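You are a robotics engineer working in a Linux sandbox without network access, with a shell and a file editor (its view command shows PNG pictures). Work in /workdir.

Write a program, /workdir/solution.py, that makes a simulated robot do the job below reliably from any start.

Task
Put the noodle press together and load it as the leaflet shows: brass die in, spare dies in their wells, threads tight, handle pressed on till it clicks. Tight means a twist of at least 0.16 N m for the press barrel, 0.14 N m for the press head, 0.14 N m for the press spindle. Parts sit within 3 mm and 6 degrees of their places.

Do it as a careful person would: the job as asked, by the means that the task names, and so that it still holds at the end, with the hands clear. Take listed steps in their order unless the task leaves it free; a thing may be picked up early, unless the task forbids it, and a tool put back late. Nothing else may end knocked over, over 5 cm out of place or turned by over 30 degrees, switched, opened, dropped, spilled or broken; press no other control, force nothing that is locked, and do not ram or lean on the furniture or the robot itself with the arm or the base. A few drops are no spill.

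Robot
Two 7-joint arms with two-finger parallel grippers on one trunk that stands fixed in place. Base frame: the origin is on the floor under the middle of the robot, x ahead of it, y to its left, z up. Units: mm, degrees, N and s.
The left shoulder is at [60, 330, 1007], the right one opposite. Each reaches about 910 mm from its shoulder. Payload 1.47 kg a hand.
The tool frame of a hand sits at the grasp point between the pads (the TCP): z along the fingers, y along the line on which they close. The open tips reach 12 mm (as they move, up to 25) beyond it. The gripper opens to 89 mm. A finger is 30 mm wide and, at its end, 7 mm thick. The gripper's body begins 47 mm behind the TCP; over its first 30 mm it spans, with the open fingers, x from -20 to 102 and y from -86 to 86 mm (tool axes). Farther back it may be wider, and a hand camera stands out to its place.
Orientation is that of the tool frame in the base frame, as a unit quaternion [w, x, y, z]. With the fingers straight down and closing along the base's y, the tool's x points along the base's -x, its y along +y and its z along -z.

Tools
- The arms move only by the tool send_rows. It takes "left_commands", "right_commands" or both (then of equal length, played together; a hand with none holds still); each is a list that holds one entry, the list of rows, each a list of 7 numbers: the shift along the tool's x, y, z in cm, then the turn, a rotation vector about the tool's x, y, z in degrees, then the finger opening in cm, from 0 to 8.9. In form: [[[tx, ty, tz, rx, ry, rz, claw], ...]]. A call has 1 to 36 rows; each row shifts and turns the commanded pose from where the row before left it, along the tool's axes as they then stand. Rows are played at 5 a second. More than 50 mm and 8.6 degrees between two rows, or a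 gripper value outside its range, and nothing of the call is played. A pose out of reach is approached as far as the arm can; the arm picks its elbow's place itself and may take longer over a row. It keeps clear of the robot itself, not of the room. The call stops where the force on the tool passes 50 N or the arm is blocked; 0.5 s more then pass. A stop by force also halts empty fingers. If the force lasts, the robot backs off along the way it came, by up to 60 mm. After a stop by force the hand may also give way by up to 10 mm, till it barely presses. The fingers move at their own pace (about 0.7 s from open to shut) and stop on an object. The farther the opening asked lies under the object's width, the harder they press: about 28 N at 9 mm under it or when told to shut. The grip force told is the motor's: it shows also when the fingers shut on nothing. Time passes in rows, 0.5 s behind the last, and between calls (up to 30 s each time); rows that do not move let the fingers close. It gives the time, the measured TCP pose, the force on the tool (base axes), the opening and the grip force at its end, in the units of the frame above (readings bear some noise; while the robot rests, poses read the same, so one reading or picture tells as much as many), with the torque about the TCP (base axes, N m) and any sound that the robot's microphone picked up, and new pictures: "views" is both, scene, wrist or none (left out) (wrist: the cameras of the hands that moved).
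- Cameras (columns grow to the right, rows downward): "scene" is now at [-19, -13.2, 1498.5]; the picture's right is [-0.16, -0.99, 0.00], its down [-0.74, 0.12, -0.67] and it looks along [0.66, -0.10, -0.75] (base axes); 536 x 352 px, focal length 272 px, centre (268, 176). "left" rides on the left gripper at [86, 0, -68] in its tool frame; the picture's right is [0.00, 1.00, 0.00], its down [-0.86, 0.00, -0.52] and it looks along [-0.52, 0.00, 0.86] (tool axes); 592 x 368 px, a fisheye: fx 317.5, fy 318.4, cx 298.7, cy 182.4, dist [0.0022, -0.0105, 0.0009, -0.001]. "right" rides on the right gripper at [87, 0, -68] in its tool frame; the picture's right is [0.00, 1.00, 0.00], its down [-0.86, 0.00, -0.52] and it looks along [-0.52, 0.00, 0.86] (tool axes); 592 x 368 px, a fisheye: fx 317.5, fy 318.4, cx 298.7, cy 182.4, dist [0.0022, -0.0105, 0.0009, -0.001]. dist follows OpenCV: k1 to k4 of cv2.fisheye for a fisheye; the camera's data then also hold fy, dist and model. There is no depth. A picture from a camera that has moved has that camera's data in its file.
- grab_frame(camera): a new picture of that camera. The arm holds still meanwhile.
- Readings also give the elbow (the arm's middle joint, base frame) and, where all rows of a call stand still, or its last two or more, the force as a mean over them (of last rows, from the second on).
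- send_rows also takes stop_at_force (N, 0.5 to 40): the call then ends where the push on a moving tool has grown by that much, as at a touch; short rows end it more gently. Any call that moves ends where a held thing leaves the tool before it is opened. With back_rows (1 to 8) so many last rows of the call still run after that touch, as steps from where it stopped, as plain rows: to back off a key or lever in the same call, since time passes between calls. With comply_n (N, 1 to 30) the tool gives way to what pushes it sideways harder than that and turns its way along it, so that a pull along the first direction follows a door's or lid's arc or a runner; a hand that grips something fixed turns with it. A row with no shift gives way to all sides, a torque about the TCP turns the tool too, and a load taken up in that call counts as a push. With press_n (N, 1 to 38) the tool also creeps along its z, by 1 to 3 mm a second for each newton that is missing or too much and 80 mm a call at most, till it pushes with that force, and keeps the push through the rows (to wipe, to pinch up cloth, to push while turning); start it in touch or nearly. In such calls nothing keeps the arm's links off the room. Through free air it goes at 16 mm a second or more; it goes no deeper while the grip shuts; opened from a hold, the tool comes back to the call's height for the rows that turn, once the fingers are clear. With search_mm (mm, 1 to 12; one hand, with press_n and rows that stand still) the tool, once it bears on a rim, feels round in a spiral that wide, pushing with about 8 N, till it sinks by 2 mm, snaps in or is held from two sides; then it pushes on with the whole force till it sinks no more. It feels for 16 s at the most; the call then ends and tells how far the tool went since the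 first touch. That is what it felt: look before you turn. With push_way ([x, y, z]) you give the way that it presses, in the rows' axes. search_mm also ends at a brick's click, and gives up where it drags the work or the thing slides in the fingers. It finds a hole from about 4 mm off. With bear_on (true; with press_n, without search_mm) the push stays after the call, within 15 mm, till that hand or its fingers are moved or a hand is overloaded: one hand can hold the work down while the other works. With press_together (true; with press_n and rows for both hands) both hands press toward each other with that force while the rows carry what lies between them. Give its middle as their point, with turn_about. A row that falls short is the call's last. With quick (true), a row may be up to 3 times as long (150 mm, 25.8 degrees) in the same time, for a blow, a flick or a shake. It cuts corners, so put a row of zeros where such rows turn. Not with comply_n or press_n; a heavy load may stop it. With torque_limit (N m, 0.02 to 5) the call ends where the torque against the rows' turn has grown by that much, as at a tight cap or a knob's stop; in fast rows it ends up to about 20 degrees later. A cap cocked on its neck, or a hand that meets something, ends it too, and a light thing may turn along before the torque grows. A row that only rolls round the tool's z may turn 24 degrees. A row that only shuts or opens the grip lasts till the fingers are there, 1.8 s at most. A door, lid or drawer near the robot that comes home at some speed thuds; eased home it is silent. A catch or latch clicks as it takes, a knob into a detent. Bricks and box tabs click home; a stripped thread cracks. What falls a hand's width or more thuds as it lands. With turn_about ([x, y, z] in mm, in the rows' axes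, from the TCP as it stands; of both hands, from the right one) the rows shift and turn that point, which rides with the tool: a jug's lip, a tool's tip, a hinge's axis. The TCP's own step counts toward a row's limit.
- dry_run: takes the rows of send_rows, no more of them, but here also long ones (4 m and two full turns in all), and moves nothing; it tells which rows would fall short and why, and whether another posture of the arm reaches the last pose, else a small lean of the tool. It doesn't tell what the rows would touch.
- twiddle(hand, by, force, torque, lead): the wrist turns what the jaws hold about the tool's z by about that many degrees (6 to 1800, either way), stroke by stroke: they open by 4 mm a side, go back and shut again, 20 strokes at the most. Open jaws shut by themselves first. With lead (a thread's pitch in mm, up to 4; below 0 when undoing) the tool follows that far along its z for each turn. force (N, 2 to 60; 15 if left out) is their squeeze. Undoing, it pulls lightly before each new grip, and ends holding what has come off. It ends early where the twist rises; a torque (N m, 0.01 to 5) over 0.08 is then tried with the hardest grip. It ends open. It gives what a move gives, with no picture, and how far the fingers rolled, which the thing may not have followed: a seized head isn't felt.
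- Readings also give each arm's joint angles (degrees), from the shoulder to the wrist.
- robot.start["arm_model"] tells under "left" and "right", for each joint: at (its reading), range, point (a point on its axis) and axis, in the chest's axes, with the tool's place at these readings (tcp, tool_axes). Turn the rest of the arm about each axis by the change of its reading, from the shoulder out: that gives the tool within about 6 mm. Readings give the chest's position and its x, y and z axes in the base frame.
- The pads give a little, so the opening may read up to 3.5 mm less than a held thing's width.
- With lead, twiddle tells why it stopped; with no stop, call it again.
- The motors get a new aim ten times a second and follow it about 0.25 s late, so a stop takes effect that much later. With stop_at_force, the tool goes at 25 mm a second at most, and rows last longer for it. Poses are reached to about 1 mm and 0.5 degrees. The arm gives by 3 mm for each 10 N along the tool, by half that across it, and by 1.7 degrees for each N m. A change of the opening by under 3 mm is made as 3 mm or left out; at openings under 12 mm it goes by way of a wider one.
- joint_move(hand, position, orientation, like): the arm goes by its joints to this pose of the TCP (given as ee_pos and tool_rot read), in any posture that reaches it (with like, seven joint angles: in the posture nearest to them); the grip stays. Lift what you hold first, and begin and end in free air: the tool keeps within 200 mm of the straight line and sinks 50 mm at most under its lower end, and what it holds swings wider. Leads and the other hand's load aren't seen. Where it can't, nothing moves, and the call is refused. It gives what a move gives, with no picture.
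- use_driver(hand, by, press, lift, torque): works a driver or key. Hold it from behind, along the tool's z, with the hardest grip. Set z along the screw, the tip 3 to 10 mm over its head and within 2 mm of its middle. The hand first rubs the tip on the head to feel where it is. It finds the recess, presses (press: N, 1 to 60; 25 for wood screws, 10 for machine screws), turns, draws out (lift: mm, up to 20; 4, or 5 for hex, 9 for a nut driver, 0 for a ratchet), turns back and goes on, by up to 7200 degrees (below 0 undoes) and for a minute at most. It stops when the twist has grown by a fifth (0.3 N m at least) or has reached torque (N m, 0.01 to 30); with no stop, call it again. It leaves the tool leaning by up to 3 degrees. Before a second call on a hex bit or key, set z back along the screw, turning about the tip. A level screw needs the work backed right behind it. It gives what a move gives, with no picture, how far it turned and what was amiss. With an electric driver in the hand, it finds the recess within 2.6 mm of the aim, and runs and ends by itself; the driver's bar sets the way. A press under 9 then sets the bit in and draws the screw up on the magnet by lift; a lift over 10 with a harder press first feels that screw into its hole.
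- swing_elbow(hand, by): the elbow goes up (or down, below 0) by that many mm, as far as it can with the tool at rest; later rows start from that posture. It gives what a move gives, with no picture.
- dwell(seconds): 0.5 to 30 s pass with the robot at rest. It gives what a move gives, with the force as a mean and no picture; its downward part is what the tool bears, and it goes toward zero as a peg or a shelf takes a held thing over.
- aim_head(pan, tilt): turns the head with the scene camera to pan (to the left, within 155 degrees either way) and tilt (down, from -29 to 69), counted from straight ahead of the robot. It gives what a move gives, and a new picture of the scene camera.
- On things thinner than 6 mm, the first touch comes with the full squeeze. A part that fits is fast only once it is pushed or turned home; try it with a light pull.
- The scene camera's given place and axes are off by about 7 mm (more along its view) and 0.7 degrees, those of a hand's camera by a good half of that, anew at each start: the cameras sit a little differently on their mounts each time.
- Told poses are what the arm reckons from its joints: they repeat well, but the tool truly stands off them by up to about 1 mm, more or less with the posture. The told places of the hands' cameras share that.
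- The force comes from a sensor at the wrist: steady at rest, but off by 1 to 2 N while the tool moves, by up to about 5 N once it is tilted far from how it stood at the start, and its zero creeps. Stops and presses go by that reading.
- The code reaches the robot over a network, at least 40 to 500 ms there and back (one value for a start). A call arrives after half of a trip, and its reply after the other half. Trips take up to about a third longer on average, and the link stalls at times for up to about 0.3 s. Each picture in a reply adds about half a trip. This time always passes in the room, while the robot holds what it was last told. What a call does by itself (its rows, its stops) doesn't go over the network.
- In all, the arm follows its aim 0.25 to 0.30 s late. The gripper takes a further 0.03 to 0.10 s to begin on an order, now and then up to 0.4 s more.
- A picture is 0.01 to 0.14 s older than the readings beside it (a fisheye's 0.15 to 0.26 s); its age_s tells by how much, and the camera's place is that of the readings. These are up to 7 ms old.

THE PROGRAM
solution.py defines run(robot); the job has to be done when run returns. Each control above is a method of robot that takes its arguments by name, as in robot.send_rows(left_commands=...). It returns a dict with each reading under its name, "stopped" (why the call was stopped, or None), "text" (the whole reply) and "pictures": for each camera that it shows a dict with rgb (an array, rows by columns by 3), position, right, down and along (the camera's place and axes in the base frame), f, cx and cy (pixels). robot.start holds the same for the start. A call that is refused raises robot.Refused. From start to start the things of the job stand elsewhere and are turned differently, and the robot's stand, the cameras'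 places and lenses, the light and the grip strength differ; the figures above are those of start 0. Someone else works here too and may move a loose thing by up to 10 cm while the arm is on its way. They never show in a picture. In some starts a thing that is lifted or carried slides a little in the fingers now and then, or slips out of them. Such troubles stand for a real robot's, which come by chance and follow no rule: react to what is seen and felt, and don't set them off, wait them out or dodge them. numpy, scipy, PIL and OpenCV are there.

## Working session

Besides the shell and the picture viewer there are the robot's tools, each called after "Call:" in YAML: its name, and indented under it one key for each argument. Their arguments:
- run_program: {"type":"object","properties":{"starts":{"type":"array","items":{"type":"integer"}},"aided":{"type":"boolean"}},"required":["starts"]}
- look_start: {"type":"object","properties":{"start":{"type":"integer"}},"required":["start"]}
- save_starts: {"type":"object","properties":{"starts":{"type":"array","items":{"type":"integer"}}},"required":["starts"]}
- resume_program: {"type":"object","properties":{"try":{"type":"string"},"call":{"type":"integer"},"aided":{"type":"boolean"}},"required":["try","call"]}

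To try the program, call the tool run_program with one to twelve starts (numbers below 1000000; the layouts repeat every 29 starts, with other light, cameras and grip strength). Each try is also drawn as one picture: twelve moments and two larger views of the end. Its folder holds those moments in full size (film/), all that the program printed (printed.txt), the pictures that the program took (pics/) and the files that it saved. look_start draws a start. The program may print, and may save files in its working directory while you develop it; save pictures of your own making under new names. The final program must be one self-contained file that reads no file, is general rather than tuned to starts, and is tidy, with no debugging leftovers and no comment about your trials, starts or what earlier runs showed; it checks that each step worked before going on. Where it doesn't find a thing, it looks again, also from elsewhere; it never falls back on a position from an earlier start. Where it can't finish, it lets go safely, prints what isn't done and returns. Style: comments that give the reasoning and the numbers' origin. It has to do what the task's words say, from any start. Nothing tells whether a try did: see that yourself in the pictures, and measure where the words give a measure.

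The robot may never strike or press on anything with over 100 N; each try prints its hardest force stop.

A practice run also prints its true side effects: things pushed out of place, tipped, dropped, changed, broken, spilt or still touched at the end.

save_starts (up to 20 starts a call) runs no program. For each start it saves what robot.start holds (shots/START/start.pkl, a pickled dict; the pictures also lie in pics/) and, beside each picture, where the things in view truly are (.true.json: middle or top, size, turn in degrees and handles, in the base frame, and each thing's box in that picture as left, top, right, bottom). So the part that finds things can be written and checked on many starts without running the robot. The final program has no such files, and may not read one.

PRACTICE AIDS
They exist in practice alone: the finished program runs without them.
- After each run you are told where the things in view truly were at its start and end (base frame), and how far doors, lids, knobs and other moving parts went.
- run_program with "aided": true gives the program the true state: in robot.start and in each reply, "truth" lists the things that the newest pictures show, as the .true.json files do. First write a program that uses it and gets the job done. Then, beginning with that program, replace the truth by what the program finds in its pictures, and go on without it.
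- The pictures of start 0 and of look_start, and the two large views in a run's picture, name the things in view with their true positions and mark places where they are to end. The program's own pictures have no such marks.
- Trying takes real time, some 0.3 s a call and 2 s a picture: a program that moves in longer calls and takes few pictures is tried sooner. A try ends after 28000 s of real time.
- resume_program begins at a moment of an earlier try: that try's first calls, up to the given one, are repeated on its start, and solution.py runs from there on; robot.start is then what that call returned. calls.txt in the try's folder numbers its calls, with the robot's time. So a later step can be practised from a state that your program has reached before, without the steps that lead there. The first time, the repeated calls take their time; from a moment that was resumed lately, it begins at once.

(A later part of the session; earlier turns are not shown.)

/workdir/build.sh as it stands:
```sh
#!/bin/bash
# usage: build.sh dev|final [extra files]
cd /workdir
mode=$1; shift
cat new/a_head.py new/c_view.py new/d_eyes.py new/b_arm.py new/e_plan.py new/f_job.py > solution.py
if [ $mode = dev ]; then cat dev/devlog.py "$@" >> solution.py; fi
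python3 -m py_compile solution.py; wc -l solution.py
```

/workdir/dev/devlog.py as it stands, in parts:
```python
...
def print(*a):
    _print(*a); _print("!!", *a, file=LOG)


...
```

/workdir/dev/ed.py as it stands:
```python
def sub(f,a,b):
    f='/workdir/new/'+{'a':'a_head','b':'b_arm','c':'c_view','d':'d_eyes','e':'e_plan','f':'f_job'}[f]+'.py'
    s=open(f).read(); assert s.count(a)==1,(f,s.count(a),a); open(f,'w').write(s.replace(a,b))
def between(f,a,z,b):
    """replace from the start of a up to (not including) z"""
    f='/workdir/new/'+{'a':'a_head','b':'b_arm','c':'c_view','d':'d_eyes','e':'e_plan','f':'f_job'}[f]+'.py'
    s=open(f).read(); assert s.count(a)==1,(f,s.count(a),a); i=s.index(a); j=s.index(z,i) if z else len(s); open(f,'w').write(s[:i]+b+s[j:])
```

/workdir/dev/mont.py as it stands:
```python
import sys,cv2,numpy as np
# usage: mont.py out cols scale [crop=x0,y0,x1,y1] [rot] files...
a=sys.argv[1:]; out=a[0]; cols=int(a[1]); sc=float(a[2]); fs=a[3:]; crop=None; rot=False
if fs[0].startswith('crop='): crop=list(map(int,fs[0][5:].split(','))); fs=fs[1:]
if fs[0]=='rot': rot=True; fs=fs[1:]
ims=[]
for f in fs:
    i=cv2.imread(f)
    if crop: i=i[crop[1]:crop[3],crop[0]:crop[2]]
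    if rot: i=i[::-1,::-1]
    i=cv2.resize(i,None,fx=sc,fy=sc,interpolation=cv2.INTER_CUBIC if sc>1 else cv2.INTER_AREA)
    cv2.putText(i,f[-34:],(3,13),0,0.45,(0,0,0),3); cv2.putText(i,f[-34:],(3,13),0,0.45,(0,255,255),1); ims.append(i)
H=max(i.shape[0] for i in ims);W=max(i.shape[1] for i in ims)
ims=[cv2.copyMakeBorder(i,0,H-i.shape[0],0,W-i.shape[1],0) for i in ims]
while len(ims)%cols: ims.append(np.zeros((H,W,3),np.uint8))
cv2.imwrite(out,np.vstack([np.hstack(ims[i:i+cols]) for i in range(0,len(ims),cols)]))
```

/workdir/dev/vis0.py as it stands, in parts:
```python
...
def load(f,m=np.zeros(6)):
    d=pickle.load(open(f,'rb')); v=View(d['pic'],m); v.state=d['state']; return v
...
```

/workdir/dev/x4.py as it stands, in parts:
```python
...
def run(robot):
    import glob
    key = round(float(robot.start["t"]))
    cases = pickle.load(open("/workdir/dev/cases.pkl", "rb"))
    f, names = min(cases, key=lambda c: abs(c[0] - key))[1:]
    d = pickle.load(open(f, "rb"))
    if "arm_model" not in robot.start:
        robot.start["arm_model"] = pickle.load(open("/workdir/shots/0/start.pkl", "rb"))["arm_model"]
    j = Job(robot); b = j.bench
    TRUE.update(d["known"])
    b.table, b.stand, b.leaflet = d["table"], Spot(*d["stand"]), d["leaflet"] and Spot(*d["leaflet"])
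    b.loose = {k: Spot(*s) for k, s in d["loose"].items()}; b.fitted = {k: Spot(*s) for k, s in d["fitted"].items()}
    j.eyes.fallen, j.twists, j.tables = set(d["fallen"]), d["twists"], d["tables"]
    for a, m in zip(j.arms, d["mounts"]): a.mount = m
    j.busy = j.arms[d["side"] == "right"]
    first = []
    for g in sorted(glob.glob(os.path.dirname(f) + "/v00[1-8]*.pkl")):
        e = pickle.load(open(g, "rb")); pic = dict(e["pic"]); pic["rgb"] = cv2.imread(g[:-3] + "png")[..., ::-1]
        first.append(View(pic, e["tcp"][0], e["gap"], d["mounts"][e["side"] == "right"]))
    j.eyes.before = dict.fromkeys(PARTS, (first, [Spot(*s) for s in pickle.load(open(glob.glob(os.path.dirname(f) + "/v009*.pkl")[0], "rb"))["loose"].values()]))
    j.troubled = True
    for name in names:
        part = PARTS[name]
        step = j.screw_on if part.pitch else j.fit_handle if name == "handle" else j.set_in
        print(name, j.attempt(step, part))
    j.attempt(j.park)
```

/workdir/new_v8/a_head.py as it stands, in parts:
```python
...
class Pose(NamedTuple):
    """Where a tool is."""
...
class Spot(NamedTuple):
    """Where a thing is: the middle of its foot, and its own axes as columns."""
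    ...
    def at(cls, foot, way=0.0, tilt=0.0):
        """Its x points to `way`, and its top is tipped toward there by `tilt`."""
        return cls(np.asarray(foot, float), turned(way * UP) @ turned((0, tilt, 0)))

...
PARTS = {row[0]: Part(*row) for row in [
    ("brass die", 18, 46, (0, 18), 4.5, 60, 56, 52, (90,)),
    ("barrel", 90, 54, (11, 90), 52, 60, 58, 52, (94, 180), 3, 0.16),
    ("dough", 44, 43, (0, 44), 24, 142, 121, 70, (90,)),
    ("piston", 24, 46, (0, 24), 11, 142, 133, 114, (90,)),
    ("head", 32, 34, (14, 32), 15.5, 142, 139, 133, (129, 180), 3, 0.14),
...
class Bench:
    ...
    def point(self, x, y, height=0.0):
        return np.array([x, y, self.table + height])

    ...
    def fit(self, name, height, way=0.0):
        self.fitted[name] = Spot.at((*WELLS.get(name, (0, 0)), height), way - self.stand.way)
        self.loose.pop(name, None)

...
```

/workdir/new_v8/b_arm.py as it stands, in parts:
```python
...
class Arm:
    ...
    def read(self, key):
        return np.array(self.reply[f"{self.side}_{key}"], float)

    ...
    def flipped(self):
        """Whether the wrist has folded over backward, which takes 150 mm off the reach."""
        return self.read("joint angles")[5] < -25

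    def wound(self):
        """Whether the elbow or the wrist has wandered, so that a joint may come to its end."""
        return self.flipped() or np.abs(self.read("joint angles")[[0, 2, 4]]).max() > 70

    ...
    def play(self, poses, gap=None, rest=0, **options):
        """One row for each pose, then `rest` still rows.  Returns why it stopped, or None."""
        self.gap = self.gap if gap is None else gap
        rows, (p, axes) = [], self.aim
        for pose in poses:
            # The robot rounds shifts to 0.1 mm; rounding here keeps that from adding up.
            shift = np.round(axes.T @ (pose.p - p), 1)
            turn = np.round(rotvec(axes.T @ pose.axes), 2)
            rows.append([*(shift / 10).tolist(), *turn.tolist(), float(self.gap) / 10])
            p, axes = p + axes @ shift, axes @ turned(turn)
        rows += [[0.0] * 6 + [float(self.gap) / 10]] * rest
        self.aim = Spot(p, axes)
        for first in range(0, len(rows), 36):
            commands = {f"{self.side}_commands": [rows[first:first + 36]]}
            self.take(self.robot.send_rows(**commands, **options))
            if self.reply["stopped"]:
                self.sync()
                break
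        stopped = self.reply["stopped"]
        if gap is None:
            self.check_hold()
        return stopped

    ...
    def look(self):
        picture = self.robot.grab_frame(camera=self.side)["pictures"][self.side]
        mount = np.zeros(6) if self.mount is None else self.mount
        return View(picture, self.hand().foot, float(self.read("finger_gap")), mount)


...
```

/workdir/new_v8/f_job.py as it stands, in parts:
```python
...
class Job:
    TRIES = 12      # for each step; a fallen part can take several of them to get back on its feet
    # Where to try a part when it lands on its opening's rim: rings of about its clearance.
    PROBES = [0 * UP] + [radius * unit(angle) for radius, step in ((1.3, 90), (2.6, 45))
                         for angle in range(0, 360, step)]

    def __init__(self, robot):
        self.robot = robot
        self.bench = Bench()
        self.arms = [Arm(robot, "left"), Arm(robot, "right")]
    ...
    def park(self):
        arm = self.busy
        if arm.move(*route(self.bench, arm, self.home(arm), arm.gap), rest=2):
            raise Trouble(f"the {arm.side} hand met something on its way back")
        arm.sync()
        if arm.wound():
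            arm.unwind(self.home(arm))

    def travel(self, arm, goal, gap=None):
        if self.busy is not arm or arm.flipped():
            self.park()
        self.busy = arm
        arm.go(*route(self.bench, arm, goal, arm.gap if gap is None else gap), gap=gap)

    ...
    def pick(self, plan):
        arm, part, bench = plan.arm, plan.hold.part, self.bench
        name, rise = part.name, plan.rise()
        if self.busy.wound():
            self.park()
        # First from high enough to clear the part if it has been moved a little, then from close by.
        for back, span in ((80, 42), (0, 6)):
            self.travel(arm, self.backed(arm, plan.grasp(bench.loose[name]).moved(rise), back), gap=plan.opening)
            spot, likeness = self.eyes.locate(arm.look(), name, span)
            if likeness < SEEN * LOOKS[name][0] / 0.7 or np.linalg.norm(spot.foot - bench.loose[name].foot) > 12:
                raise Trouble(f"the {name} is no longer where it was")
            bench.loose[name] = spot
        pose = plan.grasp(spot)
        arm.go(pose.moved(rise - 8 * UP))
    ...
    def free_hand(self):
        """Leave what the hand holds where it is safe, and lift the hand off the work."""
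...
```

```bash
cd /workdir/runs/079_start225/pics; python3 /workdir/dev/mont.py /tmp/m.png 4 0.8 411_right.png 419_right.png 437_left.png 439_left.png 441_left.png 450_right.png 452_right.png 463_right.png 495_right.png 506_right.png 519_right.png 523_right.png 527_right.png 546_left.png 548_left.png 554_right.png; sed -n 360,470p ../calls.txt | sed 's/ s / /; s/send_rows/R/; s/grab_frame/G/' | tr '\n' ';'
```

```text
360 798.1 R;361 800.0 R;362 800.3 G;363 802.2 R;364 806.4 R;365 807.7 dwell;366 809.4 R;367 811.6 R;368 814.4 R;369 814.7 G;370 817.0 R;371 817.3 G;372 819.5 R;373 819.8 G;374 822.1 R;375 822.4 G;376 824.5 R;377 826.4 R;378 826.7 G;379 828.9 R;380 829.2 G;381 831.5 R;382 831.8 G;383 834.0 R;384 834.4 G;385 868.2 R;386 868.5 G;387 871.2 R;388 871.5 G;389 874.6 R;390 874.9 G;391 909.5 R;392 912.0 joint_move;393 915.6 R;394 919.1 R;395 921.5 R;396 924.0 R;397 926.5 R;398 926.8 G;399 929.7 R;400 930.0 G;401 932.9 R;402 934.5 R;403 936.0 R;404 937.7 R;405 939.4 R;406 940.9 R;407 942.6 R;408 944.3 R;409 945.8 R;410 948.5 R;411 948.8 G;412 951.1 R;413 951.4 G;414 953.7 R;415 954.0 G;416 956.2 R;417 956.5 G;418 958.6 R;419 961.6 joint_move;420 963.5 R;421 963.8 G;422 966.1 R;423 966.4 G;424 968.6 R;425 968.9 G;426 971.2 R;427 971.5 G;428 978.4 R;429 978.7 G;430 981.4 R;431 981.7 G;432 984.8 R;433 985.1 G;434 1019.7 R;435 1022.2 joint_move;436 1025.8 R;437 1029.3 R;438 1031.5 R;439 1034.0 R;440 1036.8 R;441 1037.0 G;442 1039.9 R;443 1040.3 G;444 1043.2 R;445 1043.5 G;446 1076.9 R;447 1080.4 R;448 1083.3 R;449 1085.8 R;450 1088.5 R;451 1088.8 G;452 1091.7 R;453 1092.0 G;454 1094.7 R;455 1095.0 G;456 1122.6 R;457 1127.4 R;458 1130.9 R;459 1136.1 R;460 1138.6 R;461 1143.8 R;462 1147.0 R;463 1147.3 G;464 1149.9 R;465 1150.3 G;466 1152.9 R;467 1153.2 G;468 1162.3 R;469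 1164.6 R;470 1167.7 R;
```

View /tmp/m.png

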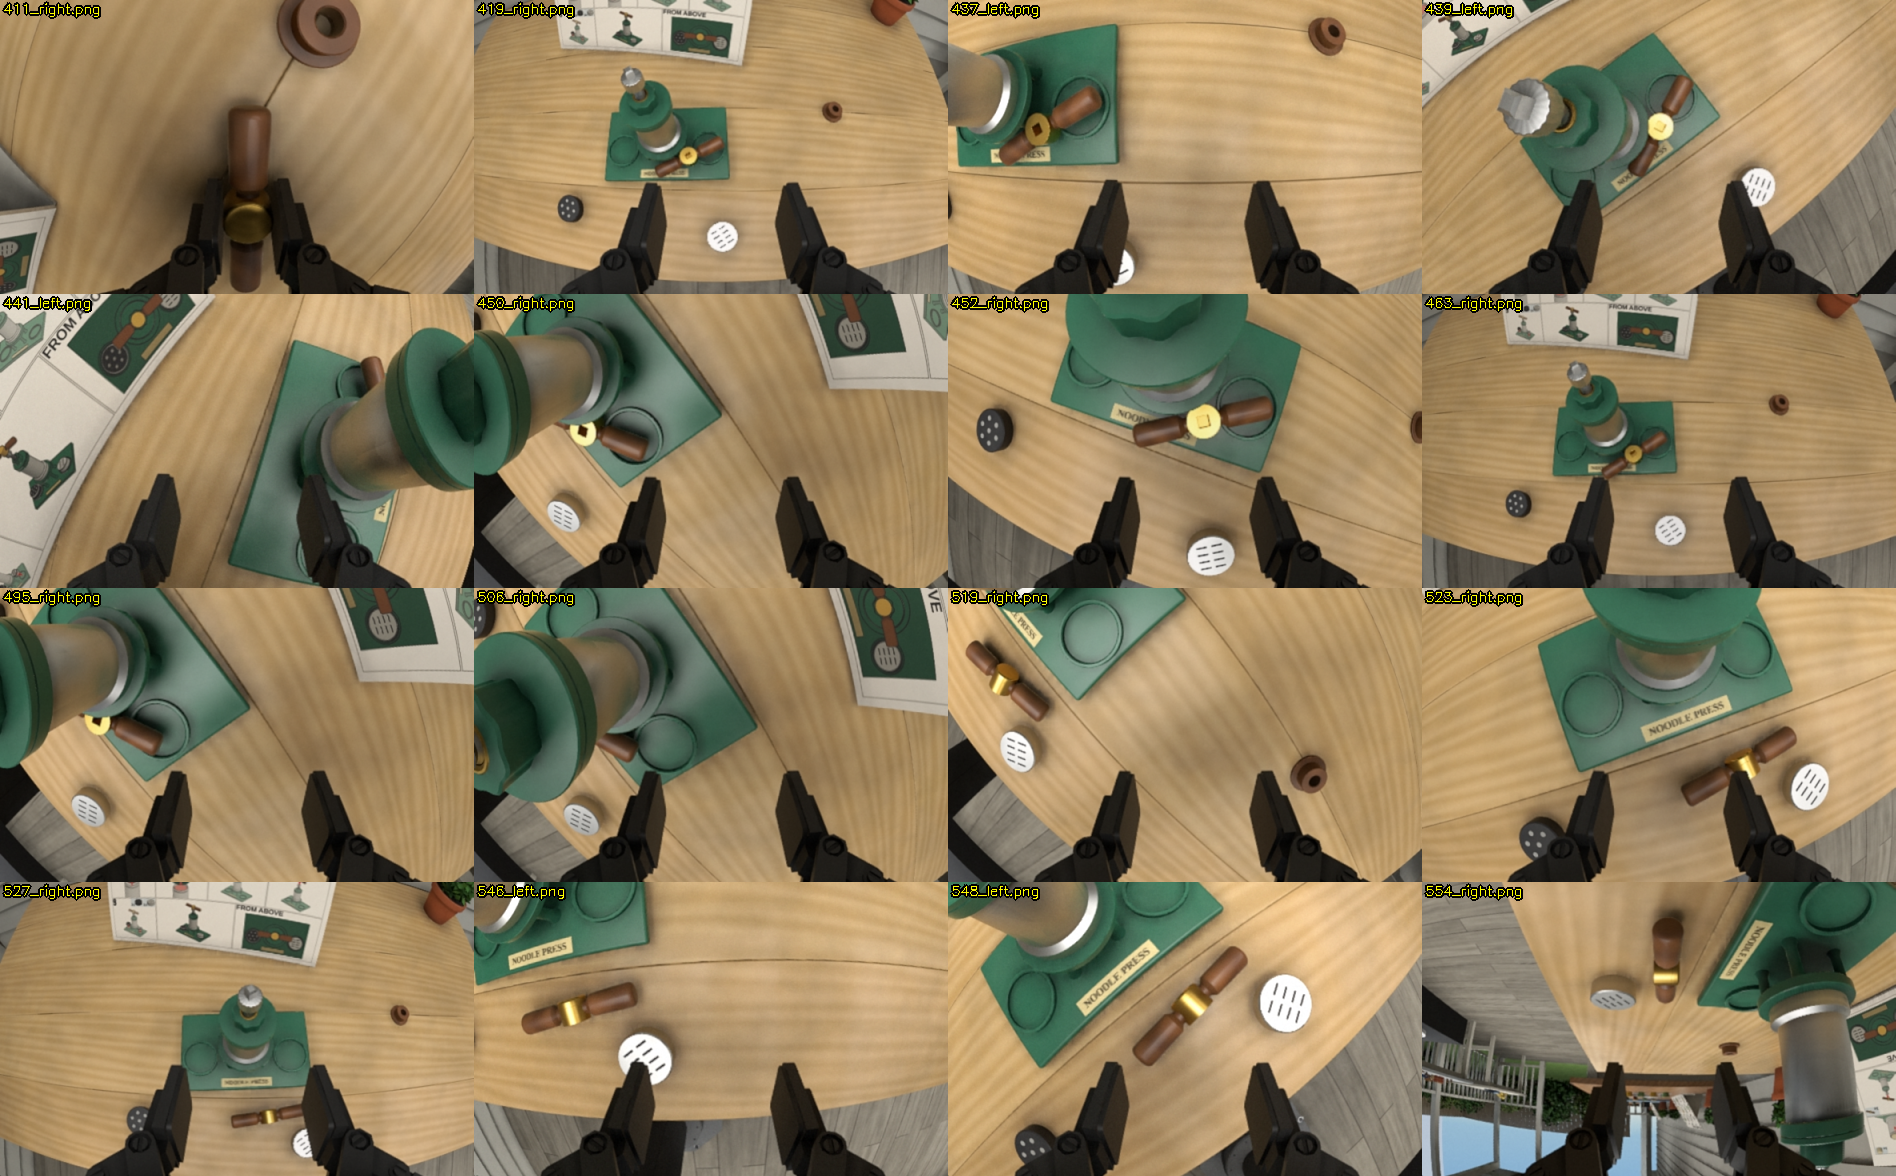

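```bash
cd /workdir; cat > solution.py <<'E'
def run(robot):
    print(robot.start["text"][:3000])
    print({k: v for k, v in robot.start.items() if k not in ("text", "pictures", "arm_model", "truth")})
E
cat runs/079_start225/pics/452_right.json | head -c 900; echo; cat runs/079_start225/pics/450_right.json | head -c 600
```

```text
{"position": [666.1, -96.0, 951.5], "right": [0.3613, -0.9325, 0.0032], "down": [-0.9274, -0.359, 0.1052], "along": [-0.0969, -0.041, -0.9945], "f": 317.5, "cx": 298.7, "cy": 182.4, "fy": 318.4, "dist": [0.0022, -0.0105, 0.0009, -0.001], "model": "fisheye", "age_s": 0.241}
{"position": [791.6, -119.9, 942.4], "right": [0.8305, -0.5571, -0.0026], "down": [-0.5186, -0.775, 0.361], "along": [-0.2031, -0.2985, -0.9326], "f": 317.5, "cx": 298.7, "cy": 182.4, "fy": 318.4, "dist": [0.0022, -0.0105, 0.0009, -0.001], "model": "fisheye", "age_s": 0.254}
```

Call:
resume_program:
  try: "079_start225"
  call: 401

```text
start 225: the program ran to its end; ended at 933 s after 0 calls; force stops 0; side effects: none; picture: runs/080_start225/film.png
truly, at the start (base frame, mm): noodle press stand middle [698.0, -65.0, 765.0], turned -88.0 degrees; brass die middle [660.0, 106.0, 744.0], turned -87.0 degrees; dough roll middle [547.0, -81.0, 757.0], turned -97.0 degrees; press piston middle [535.0, -313.0, 747.0], turned -83.0 degrees; silver die middle [552.0, -158.0, 744.0], turned -56.0 degrees; black die middle [581.0, 97.0, 744.0], turned -105.0 degrees; press barrel middle [669.0, 282.0, 780.0], turned -93.0 degrees; press head middle [798.0, 150.0, 751.0], turned -62.0 degrees; press spindle middle [765.0, -365.0, 773.0], turned -90.0 degrees; press handle middle [748.0, -266.0, 745.0], turned -61.0 degrees
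truly, at the end (base frame, mm): noodle press stand middle [698.0, -65.0, 765.0], turned -88.0 degrees; brass die middle [698.0, -65.0, 796.0], turned -99.0 degrees; dough roll middle [699.0, -67.0, 827.0], turned -100.0 degrees; press piston middle [699.0, -66.0, 861.0], turned -57.0 degrees; silver die middle [552.0, -158.0, 744.0], turned -56.0 degrees; black die middle [581.0, 97.0, 744.0], turned -105.0 degrees; press barrel middle [698.0, -65.0, 833.0], turned -78.0 degrees; press head middle [698.0, -65.0, 885.0], turned -34.0 degrees; press spindle middle [698.0, -65.0, 911.0], turned -58.0 degrees; press handle middle [665.0, -104.0, 759.0], turned -56.0 degrees; leaflet middle [991.0, -8.0, 868.0], turned -101.0 degrees
t: 932.9
left_ee_pos: [540.4, 419.7, 974.7]
left_tool_rot: [0.0, 0.985, -0.002, 0.175]
left_contact_force: [-0.3, -0.2, 0.0]
left_torque: [0.02, -0.04, -0.01]
left_finger_gap: 60.5
left_finger_force: 0.0
left_joint angles: [-12.3, -9.2, 0.5, 132.4, 7.0, 37.2, -16.9]
left_elbow: [65.0, 331.0, 1304.9]
right_ee_pos: [654.4, 24.3, 865.3]
right_tool_rot: [0.009, 0.989, -0.114, 0.091]
right_contact_force: [0.6, -0.1, -0.1]
right_torque: [-0.01, 0.08, -0.02]
right_finger_gap: 59.9
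right_finger_force: 0.1
right_joint angles: [175.5, -78.6, -90.3, 66.6, -89.5, 91.4, 75.2]
right_elbow: [349.8, -300.1, 1065.2]
right hand out of reach, approached as far as the arm can: row 8 (row 8: joint 1 at its end (1 is at the shoulder); short by 18.0 mm and 1.0 degrees)
right joints allow a turn about the tool's z of: [100.0, -250.0]
chest position: [0.1, -0.0, 1007.1]
chest axes: [[1.0, -0.0001, 0.0], [0.0001, 1.0, 0.0], [0.0, 0.0, 1.0]]
head pan, tilt: [-3.0, 48.1]
{'stopped': None, 't': 932.9, 'left_ee_pos': [540.4, 419.7, 974.7], 'left_tool_rot': [0.0, 0.985, -0.002, 0.175], 'left_contact_force': [-0.3, -0.2, 0.0], 'left_torque': [0.02, -0.04, -0.01], 'left_finger_gap': 60.5, 'left_finger_force': 0.0, 'left_joint angles': [-12.3, -9.2, 0.5, 132.4, 7.0, 37.2, -16.9], 'left_elbow': [65.0, 331.0, 1304.9], 'right_ee_pos': [654.4, 24.3, 865.3], 'right_tool_rot': [0.009, 0.989, -0.114, 0.091], 'right_contact_force': [0.6, -0.1, -0.1], 'right_torque': [-0.01, 0.08, -0.02], 'right_finger_gap': 59.9, 'right_finger_force': 0.1, 'right_joint angles': [175.5, -78.6, -90.3, 66.6, -89.5, 91.4, 75.2], 'right_elbow': [349.8, -300.1, 1065.2], 'right hand out of reach, approached as far as the arm can': 'row 8 (row 8: joint 1 at its end (1 is at the shoulder); short by 18.0 mm and 1.0 degrees)', "right joints allow a turn about the tool's z of": [100.0, -250.0], 'chest position': [0.1, -0.0, 1007.1], 'chest axes': [[1.0, -0.0001, 0.0], [0.0001, 1.0, 0.0], [0.0, 0.0, 1.0]], 'head pan, tilt': [-3.0, 48.1]}
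```

```bash
cd /workdir; cat > solution.py <<'E'
def show(r):
    print({k: v for k, v in r.items() if k.startswith("right") and "torque" not in k or k in ("t", "stopped")})
    print("   ", r["text"][-500:].replace("\n", " | "))
def run(robot):
    show(robot.start)
    for by in (250, 250, 100):
        try:
            show(robot.swing_elbow(hand="right", by=by))
        except robot.Refused as e:
            print("refused", e)
E
grep -rn swing_elbow src* new_v* dev 2>/dev/null | head
```

```text
(no output)
```

Call:
resume_program:
  try: "079_start225"
  call: 401

```text
start 225: the program ran to its end; ended at 937 s after 3 calls; force stops 0; side effects: none; picture: runs/081_start225/film.png
truly, at the start (base frame, mm): noodle press stand middle [698.0, -65.0, 765.0], turned -88.0 degrees; brass die middle [660.0, 106.0, 744.0], turned -87.0 degrees; dough roll middle [547.0, -81.0, 757.0], turned -97.0 degrees; press piston middle [535.0, -313.0, 747.0], turned -83.0 degrees; silver die middle [552.0, -158.0, 744.0], turned -56.0 degrees; black die middle [581.0, 97.0, 744.0], turned -105.0 degrees; press barrel middle [669.0, 282.0, 780.0], turned -93.0 degrees; press head middle [798.0, 150.0, 751.0], turned -62.0 degrees; press spindle middle [765.0, -365.0, 773.0], turned -90.0 degrees; press handle middle [748.0, -266.0, 745.0], turned -61.0 degrees
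truly, at the end (base frame, mm): noodle press stand middle [698.0, -65.0, 765.0], turned -88.0 degrees; silver die middle [552.0, -158.0, 744.0], turned -56.0 degrees; black die middle [581.0, 97.0, 744.0], turned -105.0 degrees; press barrel middle [698.0, -65.0, 833.0], turned -78.0 degrees; press head middle [698.0, -65.0, 885.0], turned -34.0 degrees; press spindle middle [698.0, -65.0, 911.0], turned -58.0 degrees; press handle middle [665.0, -104.0, 759.0], turned -56.0 degrees; leaflet middle [991.0, -8.0, 868.0], turned -101.0 degrees
0, -87.9, 90.2, 75.2], 'right_elbow': [350.0, -300.9, 1068.9], 'right hand out of reach, approached as far as the arm can': 'row 1'}
    .9] | right_ee_pos: [654.0, 24.5, 865.7] | right_tool_rot: [0.009, 0.989, -0.113, 0.092] | right_contact_force: [0.2, 0.5, 0.1] | right_torque: [-0.08, 0.04, -0.03] | right_finger_gap: 59.9 | right_finger_force: 0.1 | right_joint angles: [175.4, -77.4, -92.0, 67.0, -87.9, 90.2, 75.2] | right_elbow: [350.0, -300.9, 1068.9] | right hand out of reach, approached as far as the arm can: row 1 | chest position: [0.1, 0.1, 1007.1] | chest axes: [[1.0, 0.0, 0.0], [0.0, 1.0, 0.0], [0.0, 0.0, 1.0]] | head pan, tilt: [-3.0, 48.1]
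{'stopped': None, 't': 935.2, 'right_ee_pos': [653.9, 24.6, 865.5], 'right_tool_rot': [0.009, 0.989, -0.113, 0.092], 'right_contact_force': [0.0, 0.3, 0.0], 'right_finger_gap': 59.9, 'right_finger_force': 0.0, 'right_joint angles': [175.4, -77.4, -92.0, 67.0, -87.9, 90.2, 75.2], 'right_elbow': [350.0, -300.9, 1068.9], 'right hand out of reach, approached as far as the arm can': 'row 1'}
    4.9] | right_ee_pos: [653.9, 24.6, 865.5] | right_tool_rot: [0.009, 0.989, -0.113, 0.092] | right_contact_force: [0.0, 0.3, 0.0] | right_torque: [-0.05, 0.0, -0.02] | right_finger_gap: 59.9 | right_finger_force: 0.0 | right_joint angles: [175.4, -77.4, -92.0, 67.0, -87.9, 90.2, 75.2] | right_elbow: [350.0, -300.9, 1068.9] | right hand out of reach, approached as far as the arm can: row 1 | chest position: [0.1, 0.1, 1007.1] | chest axes: [[1.0, 0.0, 0.0], [0.0, 1.0, 0.0], [0.0, 0.0, 1.0]] | head pan, tilt: [-3.0, 48.1]
{'stopped': None, 't': 936.4, 'right_ee_pos': [653.9, 24.6, 865.6], 'right_tool_rot': [0.009, 0.989, -0.113, 0.092], 'right_contact_force': [0.1, 0.2, 0.1], 'right_finger_gap': 59.9, 'right_finger_force': 0.0, 'right_joint angles': [175.4, -77.4, -92.0, 67.0, -87.9, 90.2, 75.2], 'right_elbow': [350.0, -300.9, 1068.9], 'right hand out of reach, approached as far as the arm can': 'row 1'}
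    .9] | right_ee_pos: [653.9, 24.6, 865.6] | right_tool_rot: [0.009, 0.989, -0.113, 0.092] | right_contact_force: [0.1, 0.2, 0.1] | right_torque: [-0.05, 0.01, -0.02] | right_finger_gap: 59.9 | right_finger_force: 0.0 | right_joint angles: [175.4, -77.4, -92.0, 67.0, -87.9, 90.2, 75.2] | right_elbow: [350.0, -300.9, 1068.9] | right hand out of reach, approached as far as the arm can: row 1 | chest position: [0.1, 0.1, 1007.1] | chest axes: [[1.0, 0.0, 0.0], [0.0, 1.0, 0.0], [0.0, 0.0, 1.0]] | head pan, tilt: [-3.0, 48.1]
```

```bash
cd /workdir; cat dev/devlog.py | head -130; sed -n 1,12p runs/077_start58/log.txt | cut -c1-260
```

```text
# ======== development logging (not part of the final program) ========
import pickle, sys, time, os
LOG = open("log.txt", "w", buffering=1)
np.set_printoptions(suppress=True, precision=1, linewidth=250, floatmode="fixed")
LONG = {"stand": "noodle press stand", "barrel": "press barrel", "dough": "dough roll", "piston": "press piston",
        "head": "press head", "spindle": "press spindle", "handle": "press handle"}
SHORT = {v: k for k, v in LONG.items()}
TRUE, COUNT, JOB, T0 = {}, [0], [], time.time()
_print = print


def print(*a):
    _print(*a); _print("!!", *a, file=LOG)


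def log(*a): _print(*a, file=LOG)


def caller():
    f, out, name = sys._getframe(2), [], ""
    while f:
        if isinstance(f.f_locals.get("self"), Job) and f.f_code.co_name not in ("attempt", "work", "run", "w"):
            out.append(f.f_code.co_name)
            if not name: name = f.f_locals["part"].name if isinstance(f.f_locals.get("part"), Part) else f.f_locals.get("name", "") if f.f_code.co_name == "examine" else ""
        f = f.f_back
    return [o for o in out if o[0] != "<"], name


def err(name, spot):
    t = TRUE.get(name)
    if not t: return ""
    h = 60 if name == "stand" else PARTS[name].height
    e = spot.place(h / 2 * UP) - t["centre"]
    return f"err{e}" + (f" tilt {spot.tilt:.0f}/{t['tilt']} way {spot.way:.0f}/{t['yaw']}" if t["tilt"] > 2 or spot.tilt > 2 or name == "handle" else "")


def _look(self):
    r = self.robot.grab_frame(camera=self.side)
    pic = r["pictures"][self.side]
    truth = {SHORT.get(t["name"], t["name"]): t for t in r.get("truth", [])}
    who, name = caller()
    for n, t in truth.items():
        if n in TRUE and n != name and np.linalg.norm(np.subtract(t["centre"], TRUE[n]["centre"])) > 4:
            log("   TRUTH MOVED", n, TRUE[n]["centre"], t["centre"], t["tilt"])
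    TRUE.update(truth)
    COUNT[0] += 1
    f = f"v{COUNT[0]:03d}_{self.side[0]}_{who[0]}_{name.replace(' ', '_')}"
    cv2.imwrite(f + ".png", pic["rgb"][..., ::-1])
    b = JOB[0].bench
    hold = self.hold and (self.hold.part.name, *self.hold[1:])
    pickle.dump(dict(pic={k: v for k, v in pic.items() if k != "rgb"}, truth=truth, known=dict(TRUE), side=self.side, tag=who[0] + " " + name,
                     tcp=tuple(self.hand()), gap=float(self.read("finger_gap")), hold=hold, mount=self.mount, table=b.table,
                     stand=b.stand and tuple(b.stand), leaflet=b.leaflet and tuple(b.leaflet), loose={k: tuple(v) for k, v in b.loose.items()},
                     fitted={k: tuple(v) for k, v in b.fitted.items()}, fallen=set(JOB[0].eyes.fallen), twists=dict(JOB[0].twists),
                     mounts=[a.mount for a in JOB[0].arms], tables=dict(JOB[0].tables), calls=CALLS[0]), open(f + ".pkl", "wb"))
    LAST[0] = f
    return View(pic, self.hand().foot, float(self.read("finger_gap")), np.zeros(6) if self.mount is None else self.mount)


LAST, CALLS = [""], [0]
Arm.look = _look


def after(cls, name, tell):
    old = getattr(cls, name)

    def w(self, *a, **k):
        t = time.time()
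        out = old(self, *a, **k)
        s = tell(self, out, *a, **k)
        if s: log(s + (f" [{time.time() - t:.0f}s]" if time.time() - t > 3 and cls is not Arm else ""))
        return out
    setattr(cls, name, w)


def _play(self, out, poses, gap=None, rest=0, **o):
    who, name = caller()
    r, now = self.reply, self.now()
    if who[0] == "travel" and not out: return
    s = (f" {'<'.join(who[:2])} t{r['t']:.0f} {self.side[0]} n{len(poses)} h{now.heading:.0f} l{now.lean:.0f} d{self.hand().foot - self.aim.foot} F{self.force()} "
         f"Tz{self.read('torque')[2]:.2f} g{self.read('finger_gap')}/{self.read('finger_force'):.0f}")
    if self.hold is not None: s += f" foot{JOB[0].foot_height(self):.1f}"
    return s + f" {(out or '')[out.find(':') + 1 if out else 0:][:50]} {r.get('heard') or ''}"


after(Arm, "play", _play)
_like = Sight.likeness
LK = [0]


def _lk(self, spot):
    out = _like(self, spot); LK[0] = out[0]; return out


Sight.likeness = _lk
after(Eyes, "locate", lambda s, o, v, n, sp: f"* {LAST[0]} locate lk{o[1]:.2f} {err(n, o[0])}")
after(Eyes, "refit", lambda s, o, v, h=None: f"* {LAST[0]} refit lk{LK[0]:.2f} {err('stand', s.bench.stand)}")
after(Eyes, "slide", lambda s, o, v, h: f"* {LAST[0]} slide lk{LK[0]:.2f} by{o.foot - h.foot} {err(h.part.name, o.spot(v.hand))}")
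after(Eyes, "seated", lambda s, o, v, n: f"* {LAST[0]} seated {o} lk{LK[0]:.2f} true {TRUE.get(n, {}).get('centre')} {TRUE.get(n, {}).get('tilt')} stand {TRUE.get('stand', {}).get('centre')}")
after(Eyes, "calibrate", lambda s, o, v, m: f"* calibrate n{len(v)} mount{o[0]} {err('stand', o[1])} z{o[1].foot[2]:.1f}")
after(Eyes, "survey", lambda s, o, v: f"* {LAST[0]} survey stand {s.bench.stand.foot} {err('stand', s.bench.stand)} leaflet {s.bench.leaflet and s.bench.leaflet.foot}\n" + "\n".join(
    f"     {n} {p.foot} t{p.tilt:.0f} {err(n, p)}" for n, p in s.bench.loose.items()))
_plan = lambda s, o, p, *a: f"* plan {p.name} " + (f"{o.arm.side} lean{o.hold.lean:.0f} tilt{o.tilt} take{o.take} foot{o.hold.foot} put{o.put.p} h{o.put.heading:.0f} l{o.put.lean:.0f} sw{o.sweep}" if o else "NONE") + f" real{time.time() - T0:.0f}"
after(Planner, "carry", _plan)
after(Planner, "in_place", _plan)
after(Job, "tighten", lambda s, o, *a: f"* tighten zero {a[2]:.2f} {a[3]} {s.twists.get(a[3], 0):.3f}")
_init = Job.__init__


def _job_init(self, robot):
    JOB.append(self)
    TRUE.update({SHORT.get(t["name"], t["name"]): t for t in robot.start.get("truth", [])})
    _init(self, robot)


Job.__init__ = _job_init
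after(Eyes, "study", lambda s, o, v, n: f"* {LAST[0]} study n{len(v)} lk{LK[0]:.2f} {s.bench.loose[n].foot} {err(n, s.bench.loose[n])}")
 park<travel t19 r n3 h0 l20 d[-0.2  0.5 -0.2] F[-0.1  0.1 -0.0] Tz0.01 g60.2/0  
* v008_l_survey_ survey stand [726.0 -58.6 735.0] err[1.0 1.4 0.0] leaflet [ 877.0 -165.0  735.0]
     black die [705.9 162.6 735.0] t0 err[-0.1  1.6  0.0]
     barrel [747.3 263.7 735.0] t0 err[-0.7  1.7  0.0]
     head [834.6 160.7 735.0] t0 err[0.6 2.7 0.0]
     handle [ 697.0 -239.3  735.0] t0 err[1.0 2.7 0.0] tilt 0/0 way 77/-103.0
     silver die [ 548.7 -280.0  735.0] t0 err[0.7 2.0 0.0]
     brass die [622.6 112.6 735.0] t0 err[0.6 1.6 0.0]
     holder [ 765.8 -361.6  735.0] t0 
     piston [ 605.4 -405.6  735.0] t0 err[1.4 3.4 0.0]
     dough [ 583.9 -117.5  735.0] t0 err[0.9 1.5 0.0]
     spindle [ 765.9 -362.1  735.0] t0 err[0.9 2.9 0.0] [54s]
```

```bash
cd /workdir/runs/079_start225/pics; python3 /workdir/dev/mont.py /tmp/m.png 5 0.64 554_right.png 556_right.png 560_right.png 583_left.png 591_right.png 593_right.png 599_right.png 607_right.png 615_right.png 621_right.png 628_right.png 650_right.png 656_right.png 660_right.png 669_right.png 675_right.png 682_right.png 691_right.png 697_right.png 703_right.png 712_right.png 741_right.png 749_right.png 757_right.png 770_right.png 788_right.png 801_right.png 821_right.png 842_right.png 869_right.png
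```

```text
(no output)
```

View /tmp/m.png

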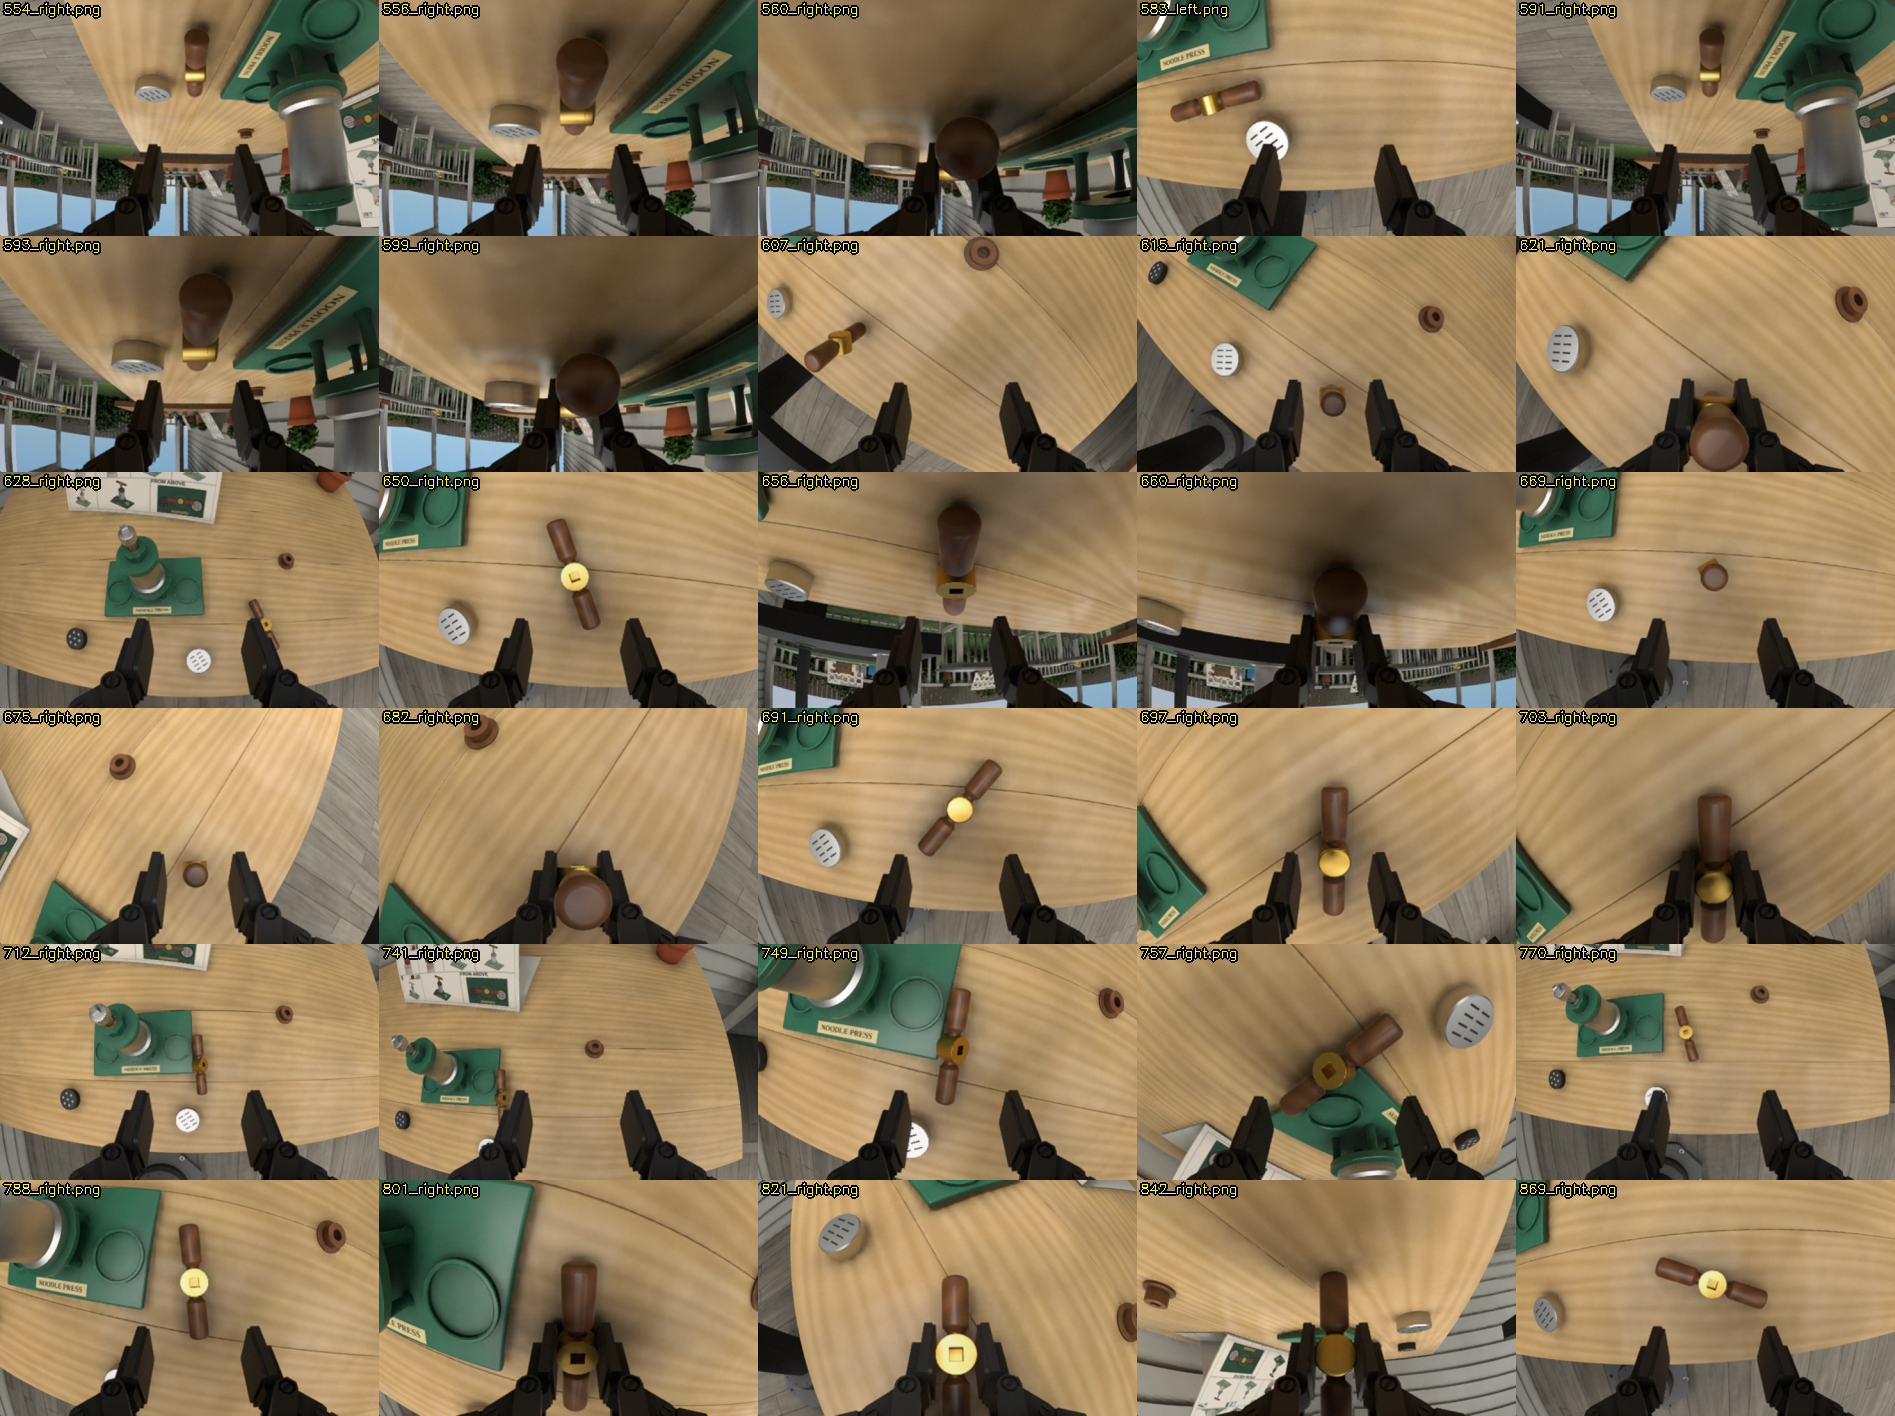

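```bash
cd /workdir; python3 - <<'E'
exec(open('dev/ed.py').read())
sub('f','''        if self.busy is not arm or arm.flipped():
            self.park()''','''        # A load is spared the way round by the parking place, unless the arm has lost its reach.
        if self.busy is not arm or (arm.wound() if arm.hold is None else arm.flipped()):
            self.park()''')
sub('f','''        if self.busy.wound():
            self.park()
''','')
sub('f','TRIES = 12 ','TRIES = 20 ')
E
cat > dev/x7.py <<'E'

def run(robot):
    robot.start["arm_model"] = pickle.load(open("/workdir/shots/0/start.pkl", "rb"))["arm_model"] if False else AM
    j = Job(robot); b = j.bench
    b.stand = Spot.at((698, -65, 735), 2)
    for n in ("brass die", "barrel", "dough", "piston", "head", "spindle"): b.fit(n, PARTS[n].home)
    b.leaflet = Spot.at((900, -8, 735), -11)
    arm = j.arms[1]
    old = Arm.take
    def take(self, reply):
        old(self, reply); print(self.side, reply["t"], self.read("ee_pos"), self.read("joint angles"), [v for k, v in reply.items() if "reach" in k])
    Arm.take = take
    j.free_hand()
    for y, lean in ((50, 50), (160, 36)):
        j.travel(arm, Pose(b.point(600, -y - 50, 280), 0.0, lean), gap=60)
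E
python3 - <<'E'
import pickle
am=pickle.load(open('/workdir/shots/0/start.pkl','rb'))['arm_model']
s=open('/workdir/dev/x7.py').read()
open('/workdir/dev/x7.py','w').write("\nAM = "+repr({k:{'point':[list(map(float,v['point'][0]))]} for k,v in am.items() if k in('left','right')})+"\n"+s)
E
./build.sh dev dev/x7.py
```

```text
1989 solution.py
```

Call:
resume_program:
  try: "079_start225"
  call: 401

```text
start 225: the program ran to its end; ended at 950 s after 6 calls; force stops 0; side effects: none; picture: runs/082_start225/film.png
truly, at the start (base frame, mm): noodle press stand middle [698.0, -65.0, 765.0], turned -88.0 degrees; brass die middle [660.0, 106.0, 744.0], turned -87.0 degrees; dough roll middle [547.0, -81.0, 757.0], turned -97.0 degrees; press piston middle [535.0, -313.0, 747.0], turned -83.0 degrees; silver die middle [552.0, -158.0, 744.0], turned -56.0 degrees; black die middle [581.0, 97.0, 744.0], turned -105.0 degrees; press barrel middle [669.0, 282.0, 780.0], turned -93.0 degrees; press head middle [798.0, 150.0, 751.0], turned -62.0 degrees; press spindle middle [765.0, -365.0, 773.0], turned -90.0 degrees; press handle middle [748.0, -266.0, 745.0], turned -61.0 degrees
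truly, at the end (base frame, mm): noodle press stand middle [698.0, -65.0, 765.0], turned -88.0 degrees; silver die middle [552.0, -158.0, 744.0], turned -56.0 degrees; black die middle [581.0, 97.0, 744.0], turned -105.0 degrees; press barrel middle [698.0, -65.0, 833.0], turned -78.0 degrees; press head middle [698.0, -65.0, 885.0], turned -34.0 degrees; press spindle middle [698.0, -65.0, 911.0], turned -58.0 degrees; press handle middle [665.0, -104.0, 759.0], turned -56.0 degrees
right 934.5 [654.0  24.6 865.3] [175.4 -78.5 -90.4  66.8 -89.5  91.3  75.2] []
right 936.0 [654.5  21.9 878.9] [175.4 -76.0 -91.8  66.4 -86.7  91.0  74.6] ['row 3 (row 3: joint 1 at its end (1 is at the shoulder); short by 3.0 mm and 0.0 degrees)']
right 940.6 [ 538.0 -419.1  974.0] [ 90.1 -84.3 -64.1 126.0 -82.2  91.5  39.0] []
right 943.8 [ 539.8 -420.0  974.5] [-10.8  -9.2  -1.0 132.5   6.4  37.2 -16.4] []
right 947.3 [ 600.8  -99.8 1016.6] [-24.1   0.2  48.4 124.7 -67.6  20.1  82.4] []
right 949.4 [ 599.5 -210.3 1014.4] [-18.9  -6.6  31.9 130.1 -12.4  21.0  23.9] []
```

```bash
cd /workdir; ./build.sh dev; cat dev/lib.py | head -40; cat runs/078_start216/pics/225_left.json; echo; cat runs/078_start216/pics/222_left.json
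```

```text
1972 solution.py
import pickle, glob, time, sys, os
for f in os.environ.get('MODS','a_head c_view d_eyes b_arm e_plan f_job').split(): exec(compile(open(f'/workdir/new/{f}.py').read(), f, 'exec'))
np.set_printoptions(suppress=True, precision=2, linewidth=200)
NONE = np.zeros((0, 8))
def load(f, mount=np.zeros(6)):
    d = pickle.load(open(f, 'rb')); pic = dict(d['pic']); pic['rgb'] = cv2.imread(f[:-3] + 'png')[..., ::-1]
    v = View(pic, d['tcp'][0], d['gap'], mount); v.d = d; v.f = f
    return v
def views(run, pat, mounts=None):
    return [load(f, mounts[f.split('/')[-1][5]] if mounts else np.zeros(6)) for f in sorted(glob.glob(f'/workdir/runs/{run}/v*{pat}.pkl'))]
def draw(v, items, sc=2, crop=None, text=''):
    im = cv2.resize(np.ascontiguousarray(v.picture['rgb'][..., ::-1]), None, fx=sc, fy=sc, interpolation=cv2.INTER_CUBIC)
    allp=[]
    for name, spot, *others in items:
        e = finger_edges(v.gap)[::3] if isinstance(name,str) and name=='fingers' else v.visible(SHAPES[name] if isinstance(name,str) else name, spot, others[0] if others else NONE, 3)[0]
        for u in v.traced(e, spot)[0]:
            cv2.circle(im, (int(round((u.real + .5) * sc - .5)), int(round((u.imag + .5) * sc - .5))), 1, (255, 255, 0), -1); allp.append(u)
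    if crop:
        c=np.mean(allp)*sc if allp else 300+200j; im=cv2.copyMakeBorder(im,crop,crop,crop,crop,0); im=im[int(c.imag)+crop//2:int(c.imag)+crop//2+crop,int(c.real)+crop//2:int(c.real)+crop//2+crop].copy()
    t=v.f[14:-4].replace('start','')
    for i,s in enumerate([t,text]):
        cv2.putText(im, s, (3, 13+15*i), 0, .42, (0, 0, 0), 3); cv2.putText(im, s, (3, 13+15*i), 0, .42, (0, 255, 255), 1)
    return im
def sheet(ims, cols, out='/tmp/m.png'):
    ims=list(ims)
    while len(ims) % cols: ims.append(0 * ims[0])
    cv2.imwrite(out, np.vstack([np.hstack(ims[i:i + cols]) for i in range(0, len(ims), cols)]))
def true_spot(t, name):
    h = 60 if name == 'stand' else PARTS[name].height
    return Spot.at(np.array(t['centre']) - h / 2 * UP, t['yaw'] + (90 if name == 'stand' else 0))
RUNS=[f'028_start{i}' for i in range(100,112)]
def state(f):
    """(view, bench, hold) as they were when this picture was taken"""
    f = glob.glob('/workdir/runs/' + f + '*.pkl')[0] if not f.endswith('.pkl') else f
    d = pickle.load(open(f, 'rb')); v = load(f, d['mount'] if d['mount'] is not None else np.zeros(6))
    b = Bench(); b.table = d['table']; b.stand = d['stand'] and Spot(*d['stand']); b.leaflet = d['leaflet'] and Spot(*d['leaflet'])
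    b.loose = {k: Spot(*s) for k, s in d['loose'].items()}; b.fitted = {k: Spot(*s) for k, s in d['fitted'].items()}
    return v, b, d['hold'] and Hold(PARTS[d['hold'][0]], *d['hold'][1:])
{"position": [767.7, -54.0, 1039.8], "right": [0.1637, -0.9865, 0.0032], "down": [-0.9851, -0.1633, 0.0536], "along": [-0.0524, -0.0119, -0.9985], "f": 317.5, "cx": 298.7, "cy": 182.4, "fy": 318.4, "dist": [0.0022, -0.0105, 0.0009, -0.001], "model": "fisheye", "age_s": 0.221}
{"position": [754.3, 85.0, 879.4], "right": [-0.346, -0.9382, 0.004], "down": [-0.9369, 0.3458, 0.0525], "along": [-0.0506, 0.0145, -0.9986], "f": 317.5, "cx": 298.7, "cy": 182.4, "fy": 318.4, "dist": [0.0022, -0.0105, 0.0009, -0.001], "model": "fisheye", "age_s": 0.222}
```

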